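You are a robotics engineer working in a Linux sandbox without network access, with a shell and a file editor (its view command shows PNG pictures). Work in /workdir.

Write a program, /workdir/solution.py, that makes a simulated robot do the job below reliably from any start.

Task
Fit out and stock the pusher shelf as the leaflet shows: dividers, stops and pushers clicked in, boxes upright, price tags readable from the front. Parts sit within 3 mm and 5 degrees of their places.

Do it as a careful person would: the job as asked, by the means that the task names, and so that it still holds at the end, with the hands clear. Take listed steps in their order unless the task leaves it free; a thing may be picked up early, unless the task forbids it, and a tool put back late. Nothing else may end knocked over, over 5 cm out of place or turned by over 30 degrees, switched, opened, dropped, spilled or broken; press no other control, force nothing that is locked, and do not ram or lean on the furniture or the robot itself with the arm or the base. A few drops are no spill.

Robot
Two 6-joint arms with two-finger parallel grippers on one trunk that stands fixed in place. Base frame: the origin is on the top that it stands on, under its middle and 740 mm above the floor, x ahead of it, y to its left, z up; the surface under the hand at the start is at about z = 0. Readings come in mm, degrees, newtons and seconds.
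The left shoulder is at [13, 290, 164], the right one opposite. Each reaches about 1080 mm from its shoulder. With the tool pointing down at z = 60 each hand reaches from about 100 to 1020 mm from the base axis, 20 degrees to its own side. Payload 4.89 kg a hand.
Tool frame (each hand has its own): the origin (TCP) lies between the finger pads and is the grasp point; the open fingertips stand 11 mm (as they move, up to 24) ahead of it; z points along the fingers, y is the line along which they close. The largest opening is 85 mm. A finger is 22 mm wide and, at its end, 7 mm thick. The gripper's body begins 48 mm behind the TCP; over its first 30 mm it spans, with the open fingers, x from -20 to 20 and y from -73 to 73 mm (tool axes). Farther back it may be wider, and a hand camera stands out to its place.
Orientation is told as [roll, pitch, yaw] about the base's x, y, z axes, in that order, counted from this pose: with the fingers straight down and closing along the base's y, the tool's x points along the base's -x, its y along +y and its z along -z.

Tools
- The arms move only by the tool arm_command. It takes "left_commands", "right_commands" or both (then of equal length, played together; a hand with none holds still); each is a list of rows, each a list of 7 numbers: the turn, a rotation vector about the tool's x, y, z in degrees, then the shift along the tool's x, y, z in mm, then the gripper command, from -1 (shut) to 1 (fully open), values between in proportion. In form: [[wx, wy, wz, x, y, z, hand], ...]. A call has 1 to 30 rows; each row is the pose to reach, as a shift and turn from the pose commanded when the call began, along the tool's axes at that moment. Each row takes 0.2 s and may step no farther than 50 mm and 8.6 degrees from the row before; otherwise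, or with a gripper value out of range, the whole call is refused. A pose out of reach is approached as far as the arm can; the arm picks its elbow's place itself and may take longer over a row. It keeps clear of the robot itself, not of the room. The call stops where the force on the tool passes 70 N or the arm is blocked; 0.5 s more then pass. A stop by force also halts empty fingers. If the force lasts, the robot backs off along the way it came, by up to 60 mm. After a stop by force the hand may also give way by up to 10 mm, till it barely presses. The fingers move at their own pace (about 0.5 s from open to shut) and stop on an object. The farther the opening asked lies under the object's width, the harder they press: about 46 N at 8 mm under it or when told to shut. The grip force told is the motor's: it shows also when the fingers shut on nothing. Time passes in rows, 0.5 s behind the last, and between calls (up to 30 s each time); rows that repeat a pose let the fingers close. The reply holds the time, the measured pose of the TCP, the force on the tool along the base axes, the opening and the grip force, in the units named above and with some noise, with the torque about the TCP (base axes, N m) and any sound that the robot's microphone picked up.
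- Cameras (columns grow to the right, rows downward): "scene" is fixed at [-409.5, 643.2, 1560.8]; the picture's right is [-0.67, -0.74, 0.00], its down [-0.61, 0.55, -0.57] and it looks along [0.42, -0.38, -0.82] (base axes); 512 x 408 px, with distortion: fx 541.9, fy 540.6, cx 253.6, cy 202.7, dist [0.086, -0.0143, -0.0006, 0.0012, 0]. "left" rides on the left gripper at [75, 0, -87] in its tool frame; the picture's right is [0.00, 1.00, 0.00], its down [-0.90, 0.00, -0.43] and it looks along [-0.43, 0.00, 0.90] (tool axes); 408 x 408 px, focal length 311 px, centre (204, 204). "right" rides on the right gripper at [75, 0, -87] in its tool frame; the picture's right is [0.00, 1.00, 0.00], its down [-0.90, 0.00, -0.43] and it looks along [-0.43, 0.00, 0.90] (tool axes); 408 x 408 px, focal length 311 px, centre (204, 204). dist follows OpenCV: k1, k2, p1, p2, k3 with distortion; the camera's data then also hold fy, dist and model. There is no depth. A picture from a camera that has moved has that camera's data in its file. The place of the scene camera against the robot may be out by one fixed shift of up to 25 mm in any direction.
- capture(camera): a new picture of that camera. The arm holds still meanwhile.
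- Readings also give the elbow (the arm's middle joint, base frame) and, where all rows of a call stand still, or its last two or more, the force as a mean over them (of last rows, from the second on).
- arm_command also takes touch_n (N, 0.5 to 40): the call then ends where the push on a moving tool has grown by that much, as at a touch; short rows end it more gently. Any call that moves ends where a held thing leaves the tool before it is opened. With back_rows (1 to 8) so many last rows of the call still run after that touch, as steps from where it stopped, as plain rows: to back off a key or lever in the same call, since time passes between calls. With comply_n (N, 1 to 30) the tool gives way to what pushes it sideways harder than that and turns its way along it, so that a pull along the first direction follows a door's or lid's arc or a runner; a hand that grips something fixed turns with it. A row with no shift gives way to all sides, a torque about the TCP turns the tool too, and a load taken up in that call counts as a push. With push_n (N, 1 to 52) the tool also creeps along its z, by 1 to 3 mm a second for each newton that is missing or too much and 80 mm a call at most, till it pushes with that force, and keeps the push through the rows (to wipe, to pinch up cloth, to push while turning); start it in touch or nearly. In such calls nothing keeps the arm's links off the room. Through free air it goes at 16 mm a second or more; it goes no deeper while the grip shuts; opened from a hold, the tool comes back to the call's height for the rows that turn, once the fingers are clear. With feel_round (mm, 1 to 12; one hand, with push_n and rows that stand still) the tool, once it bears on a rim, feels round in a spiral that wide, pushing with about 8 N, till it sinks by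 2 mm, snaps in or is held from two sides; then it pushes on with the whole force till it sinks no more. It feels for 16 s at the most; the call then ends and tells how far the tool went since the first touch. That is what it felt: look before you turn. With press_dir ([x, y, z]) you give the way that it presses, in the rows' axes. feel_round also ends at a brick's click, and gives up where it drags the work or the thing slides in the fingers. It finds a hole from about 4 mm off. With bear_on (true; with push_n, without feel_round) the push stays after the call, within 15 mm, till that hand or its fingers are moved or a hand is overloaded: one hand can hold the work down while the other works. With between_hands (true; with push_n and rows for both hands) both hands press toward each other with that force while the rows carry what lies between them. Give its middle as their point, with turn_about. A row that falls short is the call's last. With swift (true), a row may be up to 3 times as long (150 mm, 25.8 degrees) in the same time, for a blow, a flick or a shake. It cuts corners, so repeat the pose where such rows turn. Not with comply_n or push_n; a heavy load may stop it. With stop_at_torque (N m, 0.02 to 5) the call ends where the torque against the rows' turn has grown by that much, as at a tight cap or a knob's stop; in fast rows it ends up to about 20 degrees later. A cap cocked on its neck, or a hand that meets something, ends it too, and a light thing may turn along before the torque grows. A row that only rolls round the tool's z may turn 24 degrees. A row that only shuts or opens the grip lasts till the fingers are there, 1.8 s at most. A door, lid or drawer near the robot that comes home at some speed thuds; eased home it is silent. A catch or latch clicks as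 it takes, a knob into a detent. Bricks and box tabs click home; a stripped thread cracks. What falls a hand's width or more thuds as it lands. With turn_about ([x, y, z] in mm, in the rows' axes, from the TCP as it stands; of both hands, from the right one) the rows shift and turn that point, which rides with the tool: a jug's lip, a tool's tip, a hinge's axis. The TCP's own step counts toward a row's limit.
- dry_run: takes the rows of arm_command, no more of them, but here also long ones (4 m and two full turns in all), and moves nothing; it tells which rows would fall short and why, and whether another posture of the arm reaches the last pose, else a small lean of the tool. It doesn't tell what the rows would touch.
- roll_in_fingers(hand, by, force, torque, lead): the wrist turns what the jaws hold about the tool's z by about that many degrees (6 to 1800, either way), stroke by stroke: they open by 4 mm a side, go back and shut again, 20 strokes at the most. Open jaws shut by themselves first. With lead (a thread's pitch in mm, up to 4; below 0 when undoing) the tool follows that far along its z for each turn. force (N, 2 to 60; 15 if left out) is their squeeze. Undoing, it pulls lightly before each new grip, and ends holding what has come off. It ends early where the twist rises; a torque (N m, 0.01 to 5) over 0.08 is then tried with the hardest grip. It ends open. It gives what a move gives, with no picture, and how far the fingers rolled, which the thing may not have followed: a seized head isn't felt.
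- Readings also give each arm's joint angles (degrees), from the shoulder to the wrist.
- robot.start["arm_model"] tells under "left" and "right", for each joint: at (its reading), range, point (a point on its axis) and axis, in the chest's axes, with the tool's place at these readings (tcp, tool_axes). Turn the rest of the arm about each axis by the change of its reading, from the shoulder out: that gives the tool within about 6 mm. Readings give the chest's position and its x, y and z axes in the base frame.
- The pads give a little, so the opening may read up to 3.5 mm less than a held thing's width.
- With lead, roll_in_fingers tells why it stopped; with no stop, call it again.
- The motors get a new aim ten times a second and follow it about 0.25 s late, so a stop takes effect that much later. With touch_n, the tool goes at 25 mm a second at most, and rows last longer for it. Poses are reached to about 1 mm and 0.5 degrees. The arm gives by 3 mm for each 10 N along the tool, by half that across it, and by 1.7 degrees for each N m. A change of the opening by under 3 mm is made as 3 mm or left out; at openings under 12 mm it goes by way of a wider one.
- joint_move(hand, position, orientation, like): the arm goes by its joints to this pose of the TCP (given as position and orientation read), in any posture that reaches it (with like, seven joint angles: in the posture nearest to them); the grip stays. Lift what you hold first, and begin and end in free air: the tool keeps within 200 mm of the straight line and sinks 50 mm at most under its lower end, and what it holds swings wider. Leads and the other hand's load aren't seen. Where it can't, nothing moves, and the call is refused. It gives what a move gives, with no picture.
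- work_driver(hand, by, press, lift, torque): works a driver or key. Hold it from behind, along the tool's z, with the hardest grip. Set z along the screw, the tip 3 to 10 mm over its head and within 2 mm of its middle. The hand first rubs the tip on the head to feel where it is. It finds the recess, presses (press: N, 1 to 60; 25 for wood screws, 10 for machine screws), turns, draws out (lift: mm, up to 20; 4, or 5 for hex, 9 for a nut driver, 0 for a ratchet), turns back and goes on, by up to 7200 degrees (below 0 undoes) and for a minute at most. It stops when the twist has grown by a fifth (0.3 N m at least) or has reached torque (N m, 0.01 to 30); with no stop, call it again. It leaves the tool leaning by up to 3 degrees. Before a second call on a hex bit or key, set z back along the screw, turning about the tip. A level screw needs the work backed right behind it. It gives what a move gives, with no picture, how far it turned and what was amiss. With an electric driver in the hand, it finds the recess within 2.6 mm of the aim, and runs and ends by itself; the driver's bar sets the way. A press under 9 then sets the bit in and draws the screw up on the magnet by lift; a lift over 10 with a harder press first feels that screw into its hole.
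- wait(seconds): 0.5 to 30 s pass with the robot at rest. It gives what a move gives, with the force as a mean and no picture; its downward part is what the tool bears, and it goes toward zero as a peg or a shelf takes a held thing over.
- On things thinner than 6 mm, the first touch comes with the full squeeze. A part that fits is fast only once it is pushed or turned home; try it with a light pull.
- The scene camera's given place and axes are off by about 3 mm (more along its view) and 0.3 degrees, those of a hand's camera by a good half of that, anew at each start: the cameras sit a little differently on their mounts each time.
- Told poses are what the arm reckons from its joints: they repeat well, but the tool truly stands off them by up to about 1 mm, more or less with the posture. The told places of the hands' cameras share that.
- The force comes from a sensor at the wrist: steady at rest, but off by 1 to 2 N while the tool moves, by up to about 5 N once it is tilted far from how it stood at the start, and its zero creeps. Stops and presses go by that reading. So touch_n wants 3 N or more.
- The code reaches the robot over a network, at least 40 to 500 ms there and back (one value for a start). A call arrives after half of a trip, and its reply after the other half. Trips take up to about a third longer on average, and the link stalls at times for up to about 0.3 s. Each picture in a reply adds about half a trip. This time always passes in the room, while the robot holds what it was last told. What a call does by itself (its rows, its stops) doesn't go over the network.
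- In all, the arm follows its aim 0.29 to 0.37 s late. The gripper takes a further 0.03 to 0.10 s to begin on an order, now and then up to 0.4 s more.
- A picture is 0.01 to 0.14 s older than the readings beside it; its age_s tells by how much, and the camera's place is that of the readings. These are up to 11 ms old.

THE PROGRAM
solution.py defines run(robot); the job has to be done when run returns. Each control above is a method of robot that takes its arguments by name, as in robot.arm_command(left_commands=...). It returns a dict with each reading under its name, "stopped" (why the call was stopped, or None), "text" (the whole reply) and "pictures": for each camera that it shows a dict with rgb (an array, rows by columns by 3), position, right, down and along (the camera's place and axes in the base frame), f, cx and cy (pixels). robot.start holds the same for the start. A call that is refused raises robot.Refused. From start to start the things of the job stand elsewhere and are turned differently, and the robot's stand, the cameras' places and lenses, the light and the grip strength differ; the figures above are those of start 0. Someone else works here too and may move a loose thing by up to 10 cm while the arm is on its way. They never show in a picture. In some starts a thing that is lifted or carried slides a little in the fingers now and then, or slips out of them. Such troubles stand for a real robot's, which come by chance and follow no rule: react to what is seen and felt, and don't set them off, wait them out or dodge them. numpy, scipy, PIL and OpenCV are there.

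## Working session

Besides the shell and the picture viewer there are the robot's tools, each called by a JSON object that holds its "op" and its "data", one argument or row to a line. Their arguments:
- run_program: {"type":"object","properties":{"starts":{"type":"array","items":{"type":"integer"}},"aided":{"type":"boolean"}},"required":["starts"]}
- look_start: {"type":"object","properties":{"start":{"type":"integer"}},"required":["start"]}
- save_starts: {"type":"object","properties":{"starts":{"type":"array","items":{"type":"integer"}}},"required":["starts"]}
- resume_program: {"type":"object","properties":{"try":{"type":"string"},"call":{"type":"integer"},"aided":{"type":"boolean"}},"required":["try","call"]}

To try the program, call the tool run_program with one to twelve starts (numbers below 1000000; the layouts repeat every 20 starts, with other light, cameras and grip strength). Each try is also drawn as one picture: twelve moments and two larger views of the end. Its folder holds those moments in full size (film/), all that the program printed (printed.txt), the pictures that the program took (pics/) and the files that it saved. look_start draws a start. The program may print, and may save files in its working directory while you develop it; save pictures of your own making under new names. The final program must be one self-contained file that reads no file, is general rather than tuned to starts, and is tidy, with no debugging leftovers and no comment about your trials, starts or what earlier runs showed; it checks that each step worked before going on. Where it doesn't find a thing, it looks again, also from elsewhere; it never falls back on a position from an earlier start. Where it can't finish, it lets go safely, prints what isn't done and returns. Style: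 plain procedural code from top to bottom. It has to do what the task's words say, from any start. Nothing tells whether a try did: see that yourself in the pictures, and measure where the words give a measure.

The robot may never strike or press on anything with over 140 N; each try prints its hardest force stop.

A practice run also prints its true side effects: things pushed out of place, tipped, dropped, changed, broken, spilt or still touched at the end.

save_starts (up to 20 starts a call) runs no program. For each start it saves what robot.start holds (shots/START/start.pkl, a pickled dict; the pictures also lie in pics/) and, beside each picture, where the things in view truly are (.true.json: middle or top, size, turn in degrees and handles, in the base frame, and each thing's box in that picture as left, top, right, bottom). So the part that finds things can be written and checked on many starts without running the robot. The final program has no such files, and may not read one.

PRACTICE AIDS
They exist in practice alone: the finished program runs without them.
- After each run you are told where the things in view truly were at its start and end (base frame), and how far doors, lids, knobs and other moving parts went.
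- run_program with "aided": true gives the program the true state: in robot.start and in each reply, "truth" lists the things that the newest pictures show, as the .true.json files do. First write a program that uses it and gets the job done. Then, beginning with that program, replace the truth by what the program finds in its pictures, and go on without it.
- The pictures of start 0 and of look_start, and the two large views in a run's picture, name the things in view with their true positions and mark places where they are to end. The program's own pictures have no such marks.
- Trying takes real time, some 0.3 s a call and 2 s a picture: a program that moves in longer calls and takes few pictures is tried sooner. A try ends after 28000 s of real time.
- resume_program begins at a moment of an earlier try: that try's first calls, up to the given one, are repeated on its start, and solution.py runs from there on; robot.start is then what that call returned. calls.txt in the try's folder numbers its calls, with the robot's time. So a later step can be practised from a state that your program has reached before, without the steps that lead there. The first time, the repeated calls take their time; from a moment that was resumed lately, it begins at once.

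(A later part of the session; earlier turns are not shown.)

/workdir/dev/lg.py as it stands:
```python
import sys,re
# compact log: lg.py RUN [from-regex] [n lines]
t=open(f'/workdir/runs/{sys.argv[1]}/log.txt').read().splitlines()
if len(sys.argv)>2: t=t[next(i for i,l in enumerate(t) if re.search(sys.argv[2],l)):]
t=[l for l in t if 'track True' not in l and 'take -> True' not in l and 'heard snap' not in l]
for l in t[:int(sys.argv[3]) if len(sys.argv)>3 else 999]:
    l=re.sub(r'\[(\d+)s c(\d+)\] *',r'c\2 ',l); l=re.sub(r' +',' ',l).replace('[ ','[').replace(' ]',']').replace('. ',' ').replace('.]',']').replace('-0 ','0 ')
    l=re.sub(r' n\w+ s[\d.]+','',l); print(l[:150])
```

```bash
cd /workdir; cat src/f_plan.py; cat dev/x_log.py dev/x_drop.py
```

```text
# ---------------------------------------------------------------- choosing a grasp

def tilt_of(tool):
    return np.degrees(np.arccos(np.clip(-tool[2, 2], -1, 1)))


def release_opening(grasp):
    return grasp["width"] + (4 if grasp["kind"] == "box" else 10)


def load_of(grasp):
    return apply(inv(grasp["grip"]), PARTS[grasp["kind"]]["probes"])


def over_shelf(points):
    return (abs(apply(inv(world["shelf"]), points)[..., :2]) < (110, 122)).all(-1).any()


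@functools.cache
def grasps_of(kind):
    """Every way to hold a part. grip is the tool's pose in the part's frame."""
    shape, grasps = PARTS[kind], []
    for axis, width, anchors in shape["grips"]:
        closing, tip = np.eye(3)[axis], fingertip(width)[1]
        centre = anchors[0][axis]
        face = shape["points"][abs(shape["points"][:, axis] - centre - width / 2) < 0.2]
        hand = hand_shape(round(width + 2.5))["points"]
        hand = hand[hand[:, 2] > -85]
        for anchor, angle, depth in itertools.product(anchors, np.arange(0, 360, 7.5), (1, 2.5, 4.5, 7, 10, 15, 20)):
            along = frame(turn=angle * closing)[:3, (axis + 1) % 3]
            grip = frame(anchor + along * (depth - tip))
            grip[:3, :3] = np.column_stack([np.cross(closing, along), closing, along])
            x, _, z = apply(inv(grip), face).T
            area = 2.25 * np.sum((abs(x) < 11) & (z < tip) & (z > tip - 36))
            if area < 25 or depth_in(shape["solids"], apply(grip, hand)).max() > -0.7:
                continue
            cost = 20 / np.sqrt(area) + norm((anchor - shape["middle"])[:2]) / 30
            grasps += [{"kind": kind, "grip": grip @ frame(turn=(0, 0, roll)), "width": width, "cost": cost} for roll in (0, 180)]
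    return grasps


def rough_grasps(thing):
    """Ways to shut the fingers on a thing however it lies, though it may turn between them."""
    grasps = []
    for yaw, tilt in itertools.product(range(0, 360, 15), (0, 30, -30, 55, -55)):
        turn = frame(turn=(0, 0, yaw)) @ frame(turn=(0, tilt, 0)) @ TOOL_DOWN
        x, y, z = apply(inv(turn), points_of(thing)[::3]).T
        for aside, depth in itertools.product(np.ptp(x) * np.array([0, -0.3, 0.3]), (7, 14, 25, 40)):
            off = abs(x - x.mean() - aside)
            tip = z[off < 11].min() + depth
            spanned, beyond = y[(off < 11) & (z < tip)], y[(off < 17) & (z < tip + 6)]
            width = np.ptp(spanned)
            if 2 < width < 70:
                tool = turn @ frame((x.mean() + aside, spanned.min() + width / 2, tip - fingertip(width)[1]))
                cost = (np.ptp(beyond) - width) / 4 + abs(aside) / 20 + 10 / depth
                grasps.append({"kind": thing["kind"], "grip": inv(thing["pose"]) @ tool, "width": width, "cost": cost, "rough": True})
    return grasps


def pick_cost(plan):
    """The cost of taking the thing so, or None where there is no room. Notes the opening to come with."""
    hand, tool, width, maps = plan["hand"], plan["tool"], plan["grasp"]["width"], plan["maps"]
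    shut = margin_of(hand_points(tool, width), maps)
    options = []
    for spare in (12, 7) if shut and arm_joints(hand, tool) is not None else ():
        points = hand_points(tool, width + spare)
        margin = min(shut, margin_of(points, maps))
        if margin and margin_of(points, plan["own"]):
            options.append((4 / margin + 6 / spare - 0.78, width + spare))
    cost, plan["opening"] = min(options, default=(None, None))
    room = body_room(hand, tool, maps, plan["rest"]) if options else -1
    return cost + max(0, 45 - room) / 8 + max(0, 27 - room) / 3 if room >= LEAST_ROOM else None


def lean_cost(grasp, goal):
    tilt = tilt_of(goal @ grasp["grip"])
    most, scale = (40, 30) if over_shelf(goal[:3, 3]) else (66, 50)
    return (tilt / scale) ** 2 if tilt <= most else np.inf


def best_goal(hand, grasp, goals, maps, rest):
    """The cheapest of the (cost, pose) goals at which the hand has room to set the part down and let go."""
    best = (np.inf, None)
    for cost, goal in goals:
        tool = goal @ grasp["grip"]
        cost += lean_cost(grasp, goal)
        if cost >= best[0]:
            continue
        margin = min(margin_of(hand_points(tool, opening), maps) for opening in (grasp["width"], release_opening(grasp)))
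        cost += 4 / margin - 0.28 if margin else np.inf
        room = body_room(hand, tool, maps, rest) if cost < best[0] else -1
        if room >= 35 and cost + max(0, 60 - room) / 10 < best[0]:
            best = (cost + max(0, 60 - room) / 10, goal)
    return best


def goal_cost(plan):
    hand, grasp, maps, rest = plan["hand"], plan["grasp"], plan["maps"], plan["rest"]
    cost, plan["goal"] = best_goal(hand, grasp, plan["goals"], maps, rest)
    if cost < np.inf and way_out(hand, plan["goal"] @ grasp["grip"], release_opening(grasp), maps, load_of(grasp), rest):
        return cost - plan["least"]
    return None


def way_cost(plan):
    plan["way"] = way_out(plan["hand"], plan["tool"], plan["opening"], plan["maps"], load_of(plan["grasp"]), plan["rest"])
    return plan["way"] and len(plan["way"]) - 1


def lies_under_another(thing):
    others = [points_of(other) for other in loose_things() if other is not thing]
    top = cv2.erode(widened(heights(np.vstack(others + [np.zeros((1, 3))])), 2), np.ones((9, 9), np.uint8))
    return not margin_of(points_of(thing) + 6 * UP, [top])


def count_alike(hand, tool, tries):
    """How many of the (hand, pose, angle) tries were made from this place, turned from it by less than their angle."""
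    return sum(hand == tried and norm(tool[:3, 3] - pose[:3, 3]) < 15 and gap(tool, pose)[1] < angle for tried, pose, angle in tries)


def plans_for(things, to, goals_of, rough=False):
    """Ways to take one of the things to the shelf, the table or the other hand, the cheapest first."""
    queue, order = [], itertools.count()
    stages = (pick_cost, handover_cost if to == "hand" else goal_cost, way_cost)
    for thing in things if rough else itertools.filterfalse(lies_under_another, things):
        maps, own = relief(thing), [widened(heights(points_of(thing)), 1)]
        grasps = rough_grasps(thing) if rough else grasps_of(thing["kind"])
        for hand in HANDS:
            goals, rest = goals_of(thing, hand), idle_arm(other_of(hand))
            attitudes = {goal[2, :3].round(2).tobytes(): (cost, goal) for cost, goal in goals[::-1]} if to != "hand" else {}
            for grasp in grasps:
                tool = thing["pose"] @ grasp["grip"]
                if tilt_of(tool) > 66:
                    continue
                least = min((cost + lean_cost(grasp, goal) for cost, goal in attitudes.values()), default=0)
                cost = grasp["cost"] + (tilt_of(tool) / 35) ** 2 + 2.5 * (SIDE[hand] * tool[1, 3] < 0) + least
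                cost += 2 * count_alike(hand, tool, world["tried"])
                if goals and cost < np.inf:
                    queue.append((cost, next(order), 0, {"thing": thing, "hand": hand, "grasp": grasp, "tool": tool, "to": to, "own": own,
                                                         "goals": goals, "least": least, "maps": maps, "rest": rest}))
    heapq.heapify(queue)
    while queue:
        cost, number, stage, plan = heapq.heappop(queue)
        if count_alike(plan["hand"], plan["tool"], world["refused"] + world["failed"]):
            continue
        if stage == len(stages):
            yield {**plan, "cost": cost}
        elif (more := stages[stage](plan)) is not None:
            heapq.heappush(queue, (cost + more, number, stage + 1, plan))


def shelf_goals(kind, place):
    return [(0, world["shelf"] @ frame(place) @ twin) for twin in PARTS[kind]["twins"]]


def free_spots(maps, near, avoid=None):
    """The four best (cost, spot) on the table: free all round, away from its edges and the arms' bases, near the given point."""
    free = cv2.distanceTransform(np.uint8(maps[0] < 2), cv2.DIST_L2, 3)
    spots = np.array(list(itertools.product(range(120, 560, 10), range(-600, 610, 10))))
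    inland = cv2.distanceTransform(world["table"], cv2.DIST_L2, 3)[tuple(((spots - GRID_CORNER) / GRID_STEP).astype(int).T)] * GRID_STEP
    from_base = norm(spots[:, None] - ARM_BASE[:2] * [(1, 1), (1, -1)], axis=2)
    costs = (150 / np.clip(free[tuple((spots - RELIEF_CORNER).T)], 1, 110) + np.maximum(0, 300 - from_base.min(1)) / 25
             + norm(spots - near, axis=1) / 300 + np.maximum(0, 170 - norm(spots, axis=1)) / 15 + np.maximum(0, 140 - inland) ** 2 / 1500)
    if avoid is not None:
        costs += np.maximum(0, 180 - norm(spots - avoid[:2], axis=1)) / 10
    best = []
    for _ in range(4):
        best.append((costs.min(), spots[costs.argmin()]))
        costs[norm(spots - best[-1][1], axis=1) < 70] = np.inf
    return best


def table_goals(thing, hand, attitude="any", avoid=None):
    """Poses on the freest spots of the table: "upright" ones, those "as it lies", or "any" way of lying with the upright ones first."""
    shape, maps, goals = PARTS[thing["kind"]], relief(thing), []
    rests = {(rest @ turn)[2, :3].round(2).tobytes(): rest @ turn for rest in shape["rests"] for turn in shape["alike"]}.values()
    if attitude == "as it lies":
        rests = [raised(thing["pose"], -points_of(thing)[:, 2].min())]
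    for (cost, spot), rest, yaw in itertools.product(free_spots(maps, (330, SIDE[hand] * 300), avoid), rests, range(0, 360, 30)):
        if rest[2, 2] > 0.9 or attitude != "upright":
            goal = frame((*spot, 0), (0, 0, yaw)) @ frame(-apply(rest, shape["middle"]) * (1, 1, 0)) @ rest
            if margin_of(apply(goal, shape["points"][::5]) + 1.6 * UP, maps) >= 14:
                goals.append((cost + 6 * (1 - rest[2, 2]) + abs(np.sin(np.radians(yaw / 2))) * (thing["kind"] == "pusher"), goal))
    return sorted(goals, key=lambda goal: goal[0])


# ---------------------------------------------------------------- passing a part from hand to hand

def second_grasps(hand, kind, place):
    """The best (cost, grasp) with which this hand could set such a part into its place."""
    maps, rest, goals, found = relief(), idle_arm(other_of(hand)), shelf_goals(kind, place), []
    for cost, _, grasp in sorted((grasp["cost"] + lean_cost(grasp, goals[0][1]), number, grasp) for number, grasp in enumerate(grasps_of(kind))):
        if cost < np.inf and len(found) < 40 and (more := best_goal(hand, grasp, goals, maps, rest)[0]) < np.inf:
            found.append((grasp["cost"] + more, grasp))
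    return sorted(found, key=lambda entry: entry[0])


def swept_points(grasp):
    """Points in the part's frame that a hand passes as it comes to this grasp or leaves it."""
    return np.vstack([hand_points(grasp["grip"] @ frame((0, 0, -back)), grasp["width"] + spare)[::2]
                      for back, spare in ((0, 0), (0, 14), (15, 14), (35, 14))])


def meeting_pose(giver, first, second, maps):
    """A pose over a free spot in which both arms can hold the part with these grasps, or None."""
    taker, ways = other_of(giver), (first["grip"][:3, 2], second["grip"][:3, 2])
    level = Rotation.align_vectors([-UP, (0, -SIDE[giver], 0)], unit(np.array([ways[0] + ways[1], ways[0] - ways[1]])))[0]
    level = frame(turn=level.as_rotvec(degrees=True)) @ frame(-PARTS[first["kind"]]["middle"])
    for (_, spot), height, yaw in itertools.product(free_spots(maps, (330, 0)), (180, 250), (0, 30, -30, 60, -60)):
        pose = frame((*spot, height), (0, 0, yaw)) @ level
        if all(margin_of(hand_points(tool, OPEN), maps) >= 14 and body_room(hand, tool, maps, idle_arm(other_of(hand), pose @ other["grip"])) >= 35
               for hand, own, other in ((giver, first, second), (taker, second, first))
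               for tool in (pose @ own["grip"], pose @ own["grip"] @ frame((0, 0, -STANDOFF)))):
            return pose
    return None


def handover_cost(plan):
    """The cost of passing the part on from this grasp, or None. Notes the other hand's grasp and where the hands meet."""
    first, options = plan["grasp"], []
    tree = cKDTree(swept_points(first))
    for cost, second in plan["goals"]:
        if first["grip"][:3, 2] @ second["grip"][:3, 2] < 0.5:
            room = tree.query(swept_points(second), distance_upper_bound=10)[0].min()
            if room > 4:
                options.append((cost + 20 / min(room, 10) - 2, second))
    for cost, second in sorted(options, key=lambda option: option[0])[:6]:
        plan["second"], plan["goal"] = second, meeting_pose(plan["hand"], first, second, plan["maps"])
        if plan["goal"] is not None:
            return cost
    return None


def choices(loose, place):
    """Lists of plans that bring one of the loose parts nearer to its place, from the most direct to the last resort.

    Whatever lies astray on the shelf is dealt with first.
    """
    kind, colour = loose[0]["kind"], loose[0]["colour"]
    strays = [thing for thing in loose_things() if over_shelf(points_of(thing)) and (thing["kind"], thing["colour"]) != (kind, colour)]
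    as_it_lies = functools.partial(table_goals, attitude="as it lies")
    yield plans_for(strays, "table", table_goals)
    yield plans_for(strays, "table", as_it_lies, rough=True)
    loose = [thing for thing in loose if over_shelf(points_of(thing))] or loose
    upright = [thing for thing in loose if thing["pose"][2, 2] > 0.9]
    fresh = [thing for thing in loose if not thing.get("set down")]
    lying = [thing for thing in loose if thing["pose"][2, 2] <= 0.9]
    yield plans_for(upright, "shelf", lambda thing, hand: shelf_goals(kind, place))
    yield plans_for([thing for thing in upright if not thing.get("set down")] + lying, "table", functools.partial(table_goals, attitude="upright"))
    yield plans_for(lying, "hand", lambda thing, hand: second_grasps(other_of(hand), kind, place))
    yield plans_for(fresh, "table", table_goals)
    for thing in loose:
        tree = cKDTree(points_of(thing)[::5])
        apart = [(tree.query(points_of(other)[::5])[0].min(), other) for other in loose_things() if other is not thing]
        near = [other for distance, other in sorted(apart, key=lambda entry: entry[0]) if distance < 110]
        for other in [box for hand in HANDS for box in under_shoulder(hand, np.arange(-80, 45, 8))] + near:
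            yield plans_for([other], "table", functools.partial(table_goals, avoid=middle_of(thing)))
    yield plans_for(loose, "table", lambda thing, hand: table_goals(thing, hand, avoid=middle_of(thing)))
    yield plans_for(loose, "table", as_it_lies, rough=True)
import pickle,time,traceback
_T0=time.time(); _N=[0]
def _desc(t):
    m=middle_of(t); P=t['pose']
    return f"{COLOUR_NAMES[t['colour']]} {t['kind']} ({m[0]:.1f},{m[1]:.1f},{m[2]:.1f}) yaw {np.degrees(np.arctan2(P[1,0],P[0,0])) if abs(P[2,0])<.7 else np.degrees(np.arctan2(-P[0,1],P[1,1])):.1f} tilt {np.degrees(np.arccos(np.clip(P[2,2],-1,1))):.0f} n{t.get('matched')} s{t.get('support',0):.2f}"
_LOG=open('log.txt','w')
def _log(*a): print(f"[{world['reply']['clock']:.0f}s c{_CALLS[0]}]",*a,flush=True,file=_LOG)
_CALLS=[0]; _truths=[]
def _save(name,*extra):
    _N[0]+=1
    slim=lambda e:{k:v for k,v in e.items() if k not in('shades','label')} if isinstance(e,dict) else [slim(x) for x in e] if isinstance(e,list) else e
    pickle.dump(({k:v for k,v in world.items() if k not in('robot','fixtures')},*[slim(e) for e in extra]),open(f'{_N[0]:03d}_{name}.pkl','wb'))
    return _N[0]
class _Rob:
    def __init__(s,r): s.r=r; s.start=r.start; s.Refused=r.Refused; s.f=open('moves.txt','w')
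    def __getattr__(s,n):
        def call(**k):
            r=getattr(s.r,n)(**k); _CALLS[0]+=1
            if n=='capture': _truths.append(r.get('truth')); _truth[0]=[e for T in _truths[-3:][::-1] if T for e in (T.get('things') if isinstance(T,dict) else T)]
            if n=='arm_command':
                h='left' if 'left_commands' in k else 'right'
                print(_CALLS[0],r['clock'],h,len(k[h+'_commands']),np.round(k[h+'_commands'][-1],2).tolist(),{a:b for a,b in k.items() if 'commands' not in a},'->',r[h+'_position'],r[h+'_orientation'],'F',r[h+'_contact_force'],'T',r[h+'_wrist_torque'],'o',r[h+'_opening'],r[h+'_finger_force'],r.get('heard'),(r['stopped'] or '')[:200],file=s.f,flush=True)
                if r.get('heard'): print('      heard',r['heard'],file=_LOG)
                if r['stopped'] and 'changed by as much' not in r['stopped']: print('      stopped:',r['stopped'][:160],file=_LOG)
            else: print(_CALLS[0],n,r['text'][:200].replace('\n',' ') if n=='dry_run' else '',file=s.f,flush=True)
            return r
        return call
def _wrap(name,before=None,after=None):
    f=globals().get(name)
    if f is None: return
    def g(*a,**k):
        c=before(*a,**k) if before else None
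        r=f(*a,**k)
        if after: after(r,*a,**k)
        return r
    globals()[name]=g
def _plan(p):
    g=p['grasp']; return f"{p['hand']}>{p['to']} {_desc(p['thing'])} w{g['width']:.0f} open{p['opening']:.0f} tilt {tilt_of(p['thing']['pose']@g['grip']):.0f}->{tilt_of(p['goal']@g['grip']):.0f} tip{apply(g['grip'],(0,0,fingertip(g['width'])[1])).round(1)} way{len(p['way'])}{' ROUGH' if 'rough' in g else ''} cost {p['cost']:.1f}"
def _rel(a,b):
    d=inv(a)@b; return f"{d[:3,3].round(1)} {turn_of(d).round(1)}"
_last=[None]; _truth=[None]
def _true(t,h=None):
    T=_truth[0]; T=T.get('things') if isinstance(T,dict) else T
    if not T: return ''
    pose=t['pose'] if h is None else tool_of(h)@inv(world['held'][h]['grip']); m=apply(pose,PARTS[t['kind']]['middle'])
    T=[e for e in T if t['kind'] in e['name']]
    if not T: return ''
    n=min(T,key=lambda e:norm(np.array(e['centre'])-m)); d=(np.array(n['centre'])-m)@pose[:3,:3]
    return f"TRUE {d.round(0)} yaw {(n['yaw']+90-np.degrees(np.arctan2(pose[1,0],pose[0,0]))+90)%180-90:.0f} tilt {n['tilt']}/{np.degrees(np.arccos(np.clip(pose[2,2],-1,1))):.0f}"

_views=[]; _wrap('look',after=lambda r,h:(_views.append(r),_views.__delitem__(slice(0,-3))))
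_wrap('survey',after=lambda r:(_log('survey',len(world['things']),world['lanes'],world['shelf'][:3,3].round(2),turn_of(world['shelf'])[2].round(2),apply(world['offset']['left'],world['shelf'][:3,3]).round(1)),_save('survey')))
_wrap('advance',before=lambda k,c,p:len(world['tried']) or _log('FILL',k,COLOUR_NAMES[c],p,f'real {time.time()-_T0:.0f}'))
_wrap('take',before=lambda p:_log('  take',_plan(p)),after=lambda r,p:_log('  take ->',r,world['reply'][p['hand']+'_opening'],world['reply'][p['hand']+'_finger_force']))
_wrap('track',after=lambda r,t,v:_log('    track',r,_desc(t),*([] if r else [_save('track',t,v)])))
_wrap('find_lost',before=lambda *a,**k:all_found() or _log('    find_lost',[(k,c) for k,c,_ in STOCK if missing(k,c)]))
_search=search
def search(views,stock=STOCK,any_pose=False):
    n=len(world['things']); t0=time.process_time(); go=any_pose and not all_found()
    k=_save('search',None,views,_truths[-len(views):]) if go else None
    _search(views,stock,any_pose)
    if go or (world.get('tried') is not None and len(world['things'])>n): _log('    search',k,len(views),f'{time.process_time()-t0:.0f}s',[_desc(t)+(' LEAN ' if t.get('leaning') else ' ')+_true(t) for t in world['things'][n:]])
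def _slid(r,h,t):
    v=_views[-2:]; s=fit(t,v,(0,2,4),(12,8,5,3,2),tool_of(h)); _log('    has_slid',r,_rel(t['pose'],s['pose']),s['matched'],round(s['support'],2),convincing(s,v),_save('slid',t,v),_true(t))
_wrap('has_slid',after=_slid)
def _sits(r,t,v):
    s=seen_by_print(t,v); _log('    sits',r,name_of(t),len(v),s and _rel(t['pose'],s['pose']),_true(t),*([] if r else [_save('sits',t,v)]))
_wrap('sits_right',after=_sits)
_wrap('lower',after=lambda r,h,g,w:_log('    lower',round(r,1),world['reply'][h+'_contact_force']))
_wrap('push_home',after=lambda r,h,g,f:_log('    click',r,_rel(g,tool_of(h)@inv(world['held'][h]['grip'])),world['reply'][h+'_contact_force']))
_wrap('put_on_table',before=lambda h,g=None:_log('  put_on_table',None if g is None else g[:3,3].round()))
_wrap('hand_over',after=lambda r,*a:_log('  hand_over',r))
_wrap('start_on',after=lambda r,l,p:r or _log('  NO PLAN',_save('noplan',l,p)))
_run=run
def run(robot):
    try: _run(_Rob(robot))
    except Exception: print(traceback.format_exc()[-400:]); _log(traceback.format_exc()); _save('crash')
    _log('END',f'real {time.time()-_T0:.0f} cpu {time.process_time():.0f}')
_rng=np.random.default_rng(int(time.time()*1000)%100000); _travel=travel; _fresh=[False]
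_wrap('lift',after=lambda r,h,w:_fresh.__setitem__(0,r))
def travel(hand,end,then=(),maps=None):
    if hand in world['held'] and _fresh[0]:
        _fresh[0]=False; x=_rng.random(); held=world['held'][hand]
        if x<0.16:
            start=world['aim'][hand]; share=_rng.choice([0,_rng.random()*.5,_rng.random()*.9]); mid=between(start,end,share)
            if share==0 or _travel(hand,mid):
                _log('  DROP',name_of(held),mid[:3,3].round(),round(share,2))
                world['opening'][hand]=held['width']+12; command(hand,[world['aim'][hand]@frame(turn=_rng.normal(0,1,3))]*3)
                return False
        elif x<0.30:
            d=_rng.uniform(5,18); _log('  SLIDE',name_of(held),round(d))
            t=tool_of(hand); held['grip']=inv(raised(t@inv(held['grip']),d))@t
    return _travel(hand,end,then,maps)
```

```bash
cd /workdir; python3 dev/lg.py 024_start4 | tail -70; ls runs/024_start6 runs/024_start4 | grep -v track | head -60
```

```text
c662 take right>shelf red box (431.6,-210.6,45.0) yaw -9.7 tilt 0 w30 open42 tilt 0->0 tip[0 0 55.5] way1 cost 0.7
c673 DROP red box [377 -77 234] 0.4
c675 find_lost [('box', 4)]
c687 search 13 4 1s ['red box (375.1,-164.3,15.0) yaw -52.4 tilt 90 TRUE [0 1 0] yaw 0 tilt 90/90']
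c697 sits True red tag 3 [-0.2 0.4 0] [0 0 -1] TRUE [0 0 0] yaw -1 tilt 0/0
c697 sits True blue tag 3 [0.3 -0.3 0] [0 0 0.2] TRUE [0 0 0] yaw 0 tilt 0/0
c697 sits True green tag 3 [-0.2 0 0] [0 0 0.1] TRUE [0 0 0] yaw 0 tilt 0/0
c700 take right>shelf red box (274.9,-227.3,45.0) yaw -8.9 tilt 0 w30 open42 tilt 0->0 tip[0 0 55.5] way1 cost 0.7
c714 lower 0.6 [0.6, -1.7, 0.3]
c718 sits True red box 1 [-0.4 1.2 0] [0 0 -0.3] TRUE [0 1 0] yaw 0 tilt 0/0
c718 FILL box green (-27, -72.0, 0) real 1929
c720 take right>shelf green box (284.0,-148.2,45.0) yaw 0.2 tilt 0 w30 open42 tilt 0->0 tip[0 0 55.5] way1 cost 0.7
c734 lower 0.2 [0.9, -1.0, 0.5]
c738 sits True green box 1 [-0.9 -0.1 0] [0 0 0.3] TRUE [-1 0 0] yaw 0 tilt 0/0
c738 FILL box blue (-27, 0.0, 0) real 1968
c740 take right>shelf blue box (345.2,-244.6,45.0) yaw -2.6 tilt 0 w30 open42 tilt 0->0 tip[0 0 55.5] way1 cost 0.7
c749 SLIDE blue box 7
c754 lower 6.9 [0.3, -1.5, 0.5]
c758 sits True blue box 1 [-0.3 0.1 0] [0 0 -0] TRUE [0 0 0] yaw 0 tilt 0/0
c758 FILL box red (6, 72.0, 0) real 2009
c760 take right>table red box (375.1,-164.3,15.0) yaw -52.4 tilt 90 w56 open68 tilt 30->60 tip[6.1 0 56.5] way1 cost 4.6
c769 put_on_table [340 -240 0]
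c774 lower 6.2 [1.5, 0.8, -0.7]
c778 take right>shelf red box (340.0,-240.0,45.0) yaw -120.0 tilt 0 w56 open68 tilt 0->0 tip[0 0 55.5] way1 cost 1.5
c793 lower 7.1 [0.2, -1.3, 0.0]
c797 sits True red box 1 [-0.1 -0.5 0] [0 0 0.4] TRUE [0 0 0] yaw 0 tilt 0/0
c797 FILL box green (6, -72.0, 0) real 2111
c801 take right>shelf green box (450.0,-340.0,45.0) yaw -150.0 tilt 0 w56 open68 tilt 0->0 tip[0 0 55.5] way1 cost 1.5
c817 lower 0.1 [0.2, -1.9, 0.8]
c821 sits True green box 1 [-0.1 -0.9 0] [0 0 0.4] TRUE [0 -1 0] yaw 0 tilt 0/0
c821 FILL box blue (6, 0.0, 0) real 2181
c824 take right>shelf blue box (309.6,-376.0,45.0) yaw -13.9 tilt 0 w56 open68 tilt 0->0 tip[0 0 79] way1 cost 5.0
c833 SLIDE blue box 11
c837 lower 10.8 [0.5, -1.6, 1.1]
c841 sits True blue box 1 [-0.5 0.6 0] [0 0 -0.3] TRUE [0 1 0] yaw 0 tilt 0/0
c841 FILL pusher black (47, 72.0, -6.0) real 2229
c845 take left>shelf black pusher (357.3,423.5,33.0) yaw -3.7 tilt 0 w18 open30 tilt 8->8 tip[1.4 0 17.5] way1 cost 2.1
c859 lower 1.9 [1.3, 0.9, 1.0]
c860 click True [0.1 0.1 0.1] [0 0.2 0.1] [-8.1, 8.9, 47.8]
c862 FILL pusher black (47, 0.0, -6.0) real 2282
c865 take left>shelf black pusher (194.5,420.2,33.0) yaw 8.9 tilt 0 w18 open30 tilt 23->22 tip[-1 0 24.7] way2 cost 4.5
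c877 put_on_table None
c882 lower 0.1 [1.9, 1.1, 0.5]
c887 take left>shelf black pusher (400.0,370.0,33.0) yaw 0.0 tilt 0 w18 open30 tilt 8->8 tip[1.9 0 21] way1 cost 2.3
c901 lower 1.2 [1.0, 0.7, 0.3]
c902 click True [0.3 0.3 -1.5] [0 0.5 0.1] [-8.8, 8.1, 46.4]
c904 FILL pusher black (47, -72.0, -6.0) real 2366
c906 take left>hand black pusher (245.8,440.5,18.0) yaw 11.1 tilt 90 w38 open50 tilt 15->45 tip[5 0 8.3] way1 cost 5.6
c917 DROP black pusher [288 148 194] 0.49
c918 hand_over False
c919 find_lost [('pusher', 3)]
c932 search 14 4 2s ['black pusher (321.5,65.9,74.9) yaw -84.6 tilt 157 LEAN TRUE [14 -52 5] yaw 85 tilt 0/157']
c941 sits True red tag 3 [-0.3 0.3 0] [0 0 0.3] TRUE [0 0 0] yaw 1 tilt 0/0
c941 sits True blue tag 3 [0.1 -0.5 0] [0 0 -0.1] TRUE [0 -1 0] yaw 0 tilt 0/0
c941 sits True green tag 3 [-0.2 0.2 0] [0 0 0.5] TRUE [0 0 0] yaw 0 tilt 0/0
c941 sits True red box 3 [-0.6 1.2 0] [0 0 -0] TRUE [0 1 0] yaw 0 tilt 0/0
c941 sits True green box 3 [-1.2 -0.5 0] [0 0 0.3] TRUE [-1 0 0] yaw 0 tilt 0/0
c941 sits True blue box 3 [-0.7 0.3 0] [0 0 0] TRUE [0 0 0] yaw 0 tilt 0/0
c941 sits True red box 3 [0.4 -0.6 0] [0 0 0.3] TRUE [0 0 0] yaw 0 tilt 0/0
c941 sits True green box 3 [-0.1 -0.8 0] [0 0 0.5] TRUE [0 -1 0] yaw 0 tilt 0/0
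c941 sits True blue box 3 [-0.6 0.7 0] [0 0 -0.1] TRUE [0 1 0] yaw 0 tilt 0/0
c941 NO PLAN 15
c979 search None 12 1s ['black pusher (4.7,103.2,4.5) yaw 153.2 tilt 121 TRUE [1 0 -0] yaw 0 tilt 120/121']
c984 take left>hand black pusher (4.7,103.2,4.5) yaw 153.2 tilt 121 w43 open55 tilt 31->53 tip[-13.5 0 50] way2 cost 9.1
c993 SLIDE black pusher 9
c993 hand_over False
c993 put_on_table None
c993 put_on_table None
 heard thud
c999 END real 2624 cpu 157
runs/024_start4:
001_survey.pkl
002_search.pkl
005_search.pkl
006_slid.pkl
007_sits.pkl
008_sits.pkl
009_search.pkl
010_search.pkl
011_slid.pkl
013_search.pkl
014_search.pkl
015_noplan.pkl
calls.txt
film
film.png
log.txt
moves.txt
pics
printed.txt
solution.py

runs/024_start6:
001_survey.pkl
002_search.pkl
003_search.pkl
004_slid.pkl
calls.txt
film
film.png
log.txt
moves.txt
pics
printed.txt
solution.py
```

```bash
cd /workdir; sed -n 200,232p runs/024_start6/moves.txt | cut -c1-330; echo; sed -n 978,1000p runs/024_start4/moves.txt | cut -c1-330; grep -n "" runs/024_start4/log.txt | tail -32 | cut -c1-220
```

```text
200 dry_run every row is in reach
201 378.2 left 12 [17.76, -17.79, -88.39, -71.65, -277.55, -6.05, 1.0] {} -> [277.3, 365.7, 190.0] [-7.8, -0.4, -90.3] F [0.1, -1.3, -0.4] T [0.19, 0.01, -0.01] o 85.3 0.0 None 
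202 capture 
203 380.4 left 4 [0.04, 0.2, -0.0, 0.59, 15.66, 114.66, 1.0] {} -> [277.4, 366.2, 74.9] [-7.9, 0.2, -90.4] F [0.6, -0.1, 0.0] T [0.03, 0.09, 0.02] o 85.3 0.1 None 
204 capture 
205 382.5 left 1 [-0.0, 0.0, 0.0, 0.0, -0.0, 0.0, -0.55] {} -> [277.4, 366.1, 74.8] [-7.8, 0.2, -90.4] F [0.7, -0.2, 0.1] T [0.06, 0.1, 0.01] o 19.1 0.1 None 
206 383.6 left 1 [0.03, -0.15, 0.04, -0.53, -0.26, 0.07, -0.55] {} -> [277.4, 366.1, 74.8] [-7.8, 0.2, -90.4] F [0.5, -0.2, 0.1] T [0.04, 0.07, 0.01] o 19.1 0.0 None 
207 386.1 left 4 [0.04, -0.1, 0.02, -0.32, 5.11, 38.42, -0.55] {'touch_n': 7} -> [276.6, 365.5, 35.9] [-7.9, -0.3, -90.4] F [0.0, -0.5, -0.2] T [0.07, 0.0, 0.01] o 19.1 0.2 None 
208 387.5 left 1 [-0.0, 0.0, -0.0, 0.0, -0.0, 0.0, -1.0] {} -> [276.6, 365.4, 35.9] [-7.9, -0.3, -90.4] F [0.2, -0.8, -0.4] T [0.14, 0.05, 0.0] o 5.7 55.6 None 
209 389.0 left 3 [0.0, -0.0, 0.0, -0.06, -2.2, -15.85, -1.0] {} -> [276.7, 365.9, 52.0] [-7.9, -0.3, -90.4] F [-0.2, -0.5, -0.9] T [0.09, -0.01, -0.01] o 5.7 55.6 None 
210 390.9 left 5 [-0.02, 0.25, -0.08, -0.25, -18.77, -137.8, -1.0] {} -> [277.2, 365.8, 190.9] [-8.1, -0.1, -90.4] F [0.2, -0.5, -1.5] T [0.1, 0.06, 0.0] o 5.7 55.6 None 
211 dry_run every row is in reach
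212 396.4 left 21 [26.44, -11.59, -129.42, -14.43, 93.31, -9.03, -1.0] {} -> [371.0, 350.5, 186.7] [-12.0, 21.3, 40.5] F [-0.7, 0.2, -0.7] T [-0.02, -0.06, 0.09] o 5.7 56.1 None 
213 401.6 left 21 [-1.81, 29.09, -131.86, -58.58, -74.29, -3.26, -1.0] {} -> [464.8, 335.6, 182.8] [44.8, -0.3, 179.8] F [-1.0, 0.4, -0.1] T [0.06, -0.09, 0.17] o 5.7 55.8 None 
214 dry_run every row is in reach
215 407.0 right 21 [11.39, -45.95, -111.42, -514.39, 64.21, 326.86, 1.0] {} -> [366.0, 167.2, 320.4] [-38.4, -11.1, 165.9] F [0.0, 1.7, -0.4] T [-0.21, 0.04, 0.01] o 85.3 0.0 None 
216 408.6 right 3 [5.31, -1.22, -17.84, 38.35, -27.87, 73.36, 1.0] {} -> [411.5, 225.5, 274.3] [-45.0, -0.2, -179.8] F [0.3, 1.9, 0.4] T [-0.3, 0.05, 0.06] o 85.3 0.2 None 
217 capture 
218 capture 
219 411.1 right 1 [0.0, -0.0, -0.0, -0.0, 0.0, -0.0, -0.6] {} -> [411.6, 225.3, 274.2] [-45.1, -0.2, -179.9] F [0.2, 1.8, 0.3] T [-0.29, 0.04, 0.05] o 17.2 0.1 None 
220 412.2 right 1 [0.1, 0.12, 0.01, -0.12, 0.62, 0.16, -0.6] {} -> [411.5, 225.3, 274.2] [-45.1, -0.2, -179.9] F [0.2, 1.8, 0.4] T [-0.3, 0.05, 0.05] o 17.2 0.0 None 
221 416.2 right 4 [0.05, 0.07, -0.01, 0.08, 0.29, 100.12, -0.6] {'touch_n': 7} -> [411.3, 274.2, 225.0] [-45.5, 0.3, -179.9] F [0.0, 1.8, 0.9] T [-0.27, 0.02, 0.02] o 17.2 0.1 None stopped in row 3 (right hand): the force on the tool changed by as much as was asked; the commanded pose now lies on the row's line, as far along as 
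222 418.2 right 5 [-0.3, -0.21, 0.34, 0.27, -0.06, -69.13, -0.6] {} -> [411.8, 224.8, 273.2] [-45.1, -0.2, 179.6] F [0.1, 2.5, -0.6] T [-0.26, 0.06, 0.04] o 17.2 0.0 None 
223 dry_run every row is in reach
224 423.7 right 21 [-23.68, 40.7, 113.49, -317.41, 58.21, -520.5, -0.6] {} -> [94.3, -184.4, 600.0] [2.9, -5.1, 60.8] F [1.0, 0.3, -0.3] T [-0.04, 0.21, 0.02] o 17.2 0.0 None 
225 425.2 right 3 [3.52, 4.68, 15.82, 68.79, 14.01, -52.34, -0.6] {} -> [47.8, -242.1, 646.9] [-0.1, -0.2, 44.9] F [0.6, -0.8, 0.3] T [0.12, 0.11, -0.01] o 17.2 0.1 None 
226 433.4 left 19 [-0.0, -0.0, 0.0, 0.82, -129.13, 129.58, -1.0] {'touch_n': 4} -> [465.8, 337.2, 26.2] [44.4, 0.1, 179.5] F [-0.6, 0.4, -0.4] T [0.04, -0.07, 0.14] o 6.1 56.0 None stopped in row 18 (left hand): the force on the tool changed by as much as was asked; the commanded pose now lies on the row's line, as far along as 
227 434.7 left 1 [0.0, 0.0, 0.0, 0.0, 0.0, 0.0, -0.6] {} -> [465.7, 337.3, 26.8] [44.4, 0.1, 179.5] F [-0.3, 0.6, 1.1] T [-0.03, 0.0, 0.12] o 16.8 0.1 None 
228 436.9 left 6 [-0.5, -0.05, -0.46, -0.94, 110.51, -110.65, -0.6] {} -> [464.6, 336.2, 183.3] [44.9, -0.2, 179.9] F [0.0, 0.6, -0.9] T [-0.09, 0.03, 0.07] o 16.8 0.0 None 
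229 dry_run every row is in reach
230 442.4 left 21 [-2.96, -49.13, 138.0, -275.14, 257.88, -170.91, -0.6] {} -> [191.3, 275.8, 488.2] [-1.5, 16.0, 30.0] F [0.2, 0.1, -0.7] T [0.02, 0.05, 0.02] o 16.8 0.1 None 
231 445.5 left 11 [-11.63, -12.64, 74.67, 179.19, 40.78, -115.19, -0.6] {} -> [48.2, 243.2, 647.0] [0.0, 0.0, -44.9] F [0.4, -0.8, -0.7] T [0.11, 0.05, 0.0] o 16.8 0.0 None 

978 1745.3 right 4 [-2.41, 16.07, -1.68, 105.47, -63.48, 82.25, 1.0] {} -> [332.5, -513.5, 266.4] [3.9, 44.1, 2.7] F [0.2, 0.0, 0.0] T [-0.07, 0.01, 0.05] o 85.2 0.2 None 
979 capture 
980 dry_run every row is in reach
981 1755.3 right 15 [19.96, -40.77, -41.6, 460.13, 289.62, -63.28, 1.0] {} -> [46.8, -242.8, 646.3] [0.0, 0.1, 44.9] F [0.3, -2.0, 0.1] T [0.27, 0.05, 0.02] o 85.2 0.1 None 
982 dry_run every row is in reach
983 1760.8 left 21 [-34.92, 5.45, 137.92, 54.12, -161.14, 406.95, 1.0] {} -> [-104.8, 169.2, 239.1] [5.0, 26.8, 174.6] F [0.7, -0.6, 0.3] T [0.1, 0.12, 0.03] o 85.2 0.1 None 
984 1762.2 left 3 [-5.29, 3.22, 19.01, -44.45, 8.97, 43.42, 1.0] {} -> [-126.5, 158.5, 181.8] [-0.2, 30.9, 153.2] F [0.8, -0.6, 0.5] T [0.11, 0.15, 0.02] o 85.2 0.1 None 
985 capture 
986 1764.6 left 6 [-0.11, -0.02, 0.01, 25.73, -9.63, 158.68, 1.0] {} -> [-29.6, 119.8, 58.9] [0.3, 30.8, 153.1] F [-0.1, -1.7, -0.4] T [0.19, -0.02, 0.13] o 85.2 0.0 None 
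987 capture 
988 1766.2 left 1 [0.0, 0.0, 0.0, -0.0, -0.0, 0.0, 0.3] {} -> [-29.9, 120.1, 58.0] [0.3, 30.9, 153.1] F [0.1, -1.6, -0.1] T [0.19, 0.01, 0.11] o 55.2 0.1 None 
989 1767.2 left 1 [0.21, 0.0, 0.03, -0.83, -0.18, -0.82, 0.3] {} -> [-30.5, 121.0, 59.2] [0.3, 30.9, 153.1] F [0.0, -1.3, 0.0] T [0.17, 0.01, 0.09] o 55.2 0.1 None 
990 1769.5 left 4 [0.15, -0.02, 0.0, -11.48, -0.54, 30.99, 0.3] {'touch_n': 7} -> [-25.4, 118.3, 26.2] [-0.1, 30.7, 153.1] F [0.0, -1.0, 0.1] T [0.13, 0.01, 0.07] o 55.2 0.1 None 
991 1770.7 left 1 [-0.0, -0.0, -0.0, -0.0, -0.0, 0.0, -0.21] {} -> [-25.4, 118.3, 26.4] [-0.1, 30.8, 153.2] F [0.6, -0.7, 1.2] T [0.07, 0.1, 0.02] o 44.0 41.3 None 
992 1772.1 left 3 [-0.0, -0.0, -0.0, 8.19, -0.02, -13.74, -0.21] {} -> [-25.0, 118.2, 41.9] [-0.1, 30.7, 153.1] F [0.4, -0.3, -0.9] T [0.04, 0.03, 0.0] o 44.0 41.0 None 
993 1774.5 left 7 [-0.06, 0.12, -0.04, -21.89, 9.96, -175.13, -0.21] {} -> [-126.5, 157.6, 181.5] [-0.1, 30.7, 153.2] F [-0.3, -0.1, -0.1] T [0.05, -0.01, 0.01] o 44.0 42.2 None 
994 1783.9 left 19 [-0.0, -0.0, -0.0, -92.87, 0.14, 155.89, -0.21] {'touch_n': 4} -> [-126.2, 157.4, 0.4] [-0.1, 30.7, 153.1] F [-0.2, -0.7, -0.1] T [0.1, -0.01, 0.05] o 44.0 41.6 None 
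995 1785.1 left 1 [0.0, 0.0, 0.0, 0.0, 0.0, 0.0, 0.26] {} -> [-126.2, 157.5, 0.4] [-0.1, 30.7, 153.1] F [0.0, -0.9, 0.3] T [0.14, 0.02, 0.06] o 53.6 0.1 thud 
996 1787.3 left 7 [-0.0, 0.06, -0.06, 92.29, -0.42, -155.9, 0.26] {} -> [-127.0, 158.3, 181.8] [0.0, 30.6, 153.2] F [0.1, -0.9, -0.3] T [0.11, -0.01, 0.04] o 53.6 0.0 None 
997 dry_run every row is in reach
998 1792.7 left 21 [37.4, -8.2, -136.75, 296.45, -135.65, -297.17, 0.26] {} -> [24.6, 234.1, 588.1] [3.9, 1.0, -65.0] F [0.4, 0.4, 0.1] T [-0.05, 0.06, -0.01] o 53.6 0.0 None 
999 1794.2 left 3 [4.03, -0.31, -19.97, -0.86, 29.31, -56.73, 0.26] {} -> [48.1, 242.8, 646.6] [-0.1, -0.1, -45.1] F [1.0, 0.3, 0.1] T [-0.05, 0.15, -0.02] o 53.6 0.0 None 
274:      heard snap
275:[1616s c902]     click True [ 0.3  0.3 -1.5] [-0.   0.5  0.1] [-8.8, 8.1, 46.4]
276:[1620s c904] FILL pusher black (47, -72.0, -6.0) real 2366
277:[1643s c906]   take left>hand black pusher (245.8,440.5,18.0) yaw 11.1 tilt 90 n369 s0.83 w38 open50 tilt 15->45 tip[5.  0.  8.3] way1 cost 5.6
278:[1643s c907]     track True black pusher (245.8,440.6,18.0) yaw 11.2 tilt 90 n101 s1.00
279:[1645s c909]     track True black pusher (245.7,440.7,18.0) yaw 11.2 tilt 90 n188 s0.95
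280:[1655s c915]   take -> True 38.0 36.7
281:[1658s c917]   DROP black pusher [288. 148. 194.] 0.49
282:[1659s c918]   hand_over False
283:[1660s c919]     find_lost [('pusher', 3)]
284:[1680s c932]     search 14 4 2s ['black pusher (321.5,65.9,74.9) yaw -84.6 tilt 157 n70 s0.74 LEAN TRUE [ 14. -52.   5.] yaw 85 tilt 0/157']
285:[1695s c941]     sits True red tag 3 [-0.3  0.3  0. ] [0.  0.  0.3] TRUE [0. 0. 0.] yaw 1 tilt 0/0
286:[1695s c941]     sits True blue tag 3 [ 0.1 -0.5  0. ] [ 0.   0.  -0.1] TRUE [ 0. -1.  0.] yaw 0 tilt 0/0
287:[1695s c941]     sits True green tag 3 [-0.2  0.2  0. ] [0.  0.  0.5] TRUE [0. 0. 0.] yaw 0 tilt 0/0
288:[1695s c941]     sits True red box 3 [-0.6  1.2  0. ] [ 0.  0. -0.] TRUE [0. 1. 0.] yaw 0 tilt 0/0
289:[1695s c941]     sits True green box 3 [-1.2 -0.5  0. ] [0.  0.  0.3] TRUE [-1.  0.  0.] yaw 0 tilt 0/0
290:[1695s c941]     sits True blue box 3 [-0.7  0.3  0. ] [0. 0. 0.] TRUE [0. 0. 0.] yaw 0 tilt 0/0
291:[1695s c941]     sits True red box 3 [ 0.4 -0.6  0. ] [0.  0.  0.3] TRUE [-0. -0.  0.] yaw 0 tilt 0/0
292:[1695s c941]     sits True green box 3 [-0.1 -0.8  0. ] [0.  0.  0.5] TRUE [-0. -1.  0.] yaw 0 tilt 0/0
293:[1695s c941]     sits True blue box 3 [-0.6  0.7  0. ] [ 0.   0.  -0.1] TRUE [0. 1. 0.] yaw 0 tilt 0/0
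294:[1695s c941]   NO PLAN 15
295:[1745s c979]     search None 12 1s ['black pusher (4.7,103.2,4.5) yaw 153.2 tilt 121 n212 s0.89 TRUE [ 1.  0. -0.] yaw -0 tilt 120/121']
296:[1762s c984]   take left>hand black pusher (4.7,103.2,4.5) yaw 153.2 tilt 121 n212 s0.89 w43 open55 tilt 31->53 tip[-13.5   0.   50. ] way2 cost 9.1
297:[1762s c985]     track True black pusher (3.4,103.6,4.5) yaw 153.4 tilt 121 n114 s0.96
298:[1765s c987]     track True black pusher (3.6,103.5,4.5) yaw 153.1 tilt 121 n208 s0.87
299:[1774s c993]   take -> True 44.0 42.2
300:[1774s c993]   SLIDE black pusher 9
301:[1774s c993]   hand_over False
302:[1774s c993]   put_on_table None
303:[1774s c993]   put_on_table None
304:      heard thud
305:[1794s c999] END real 2624 cpu 157
```

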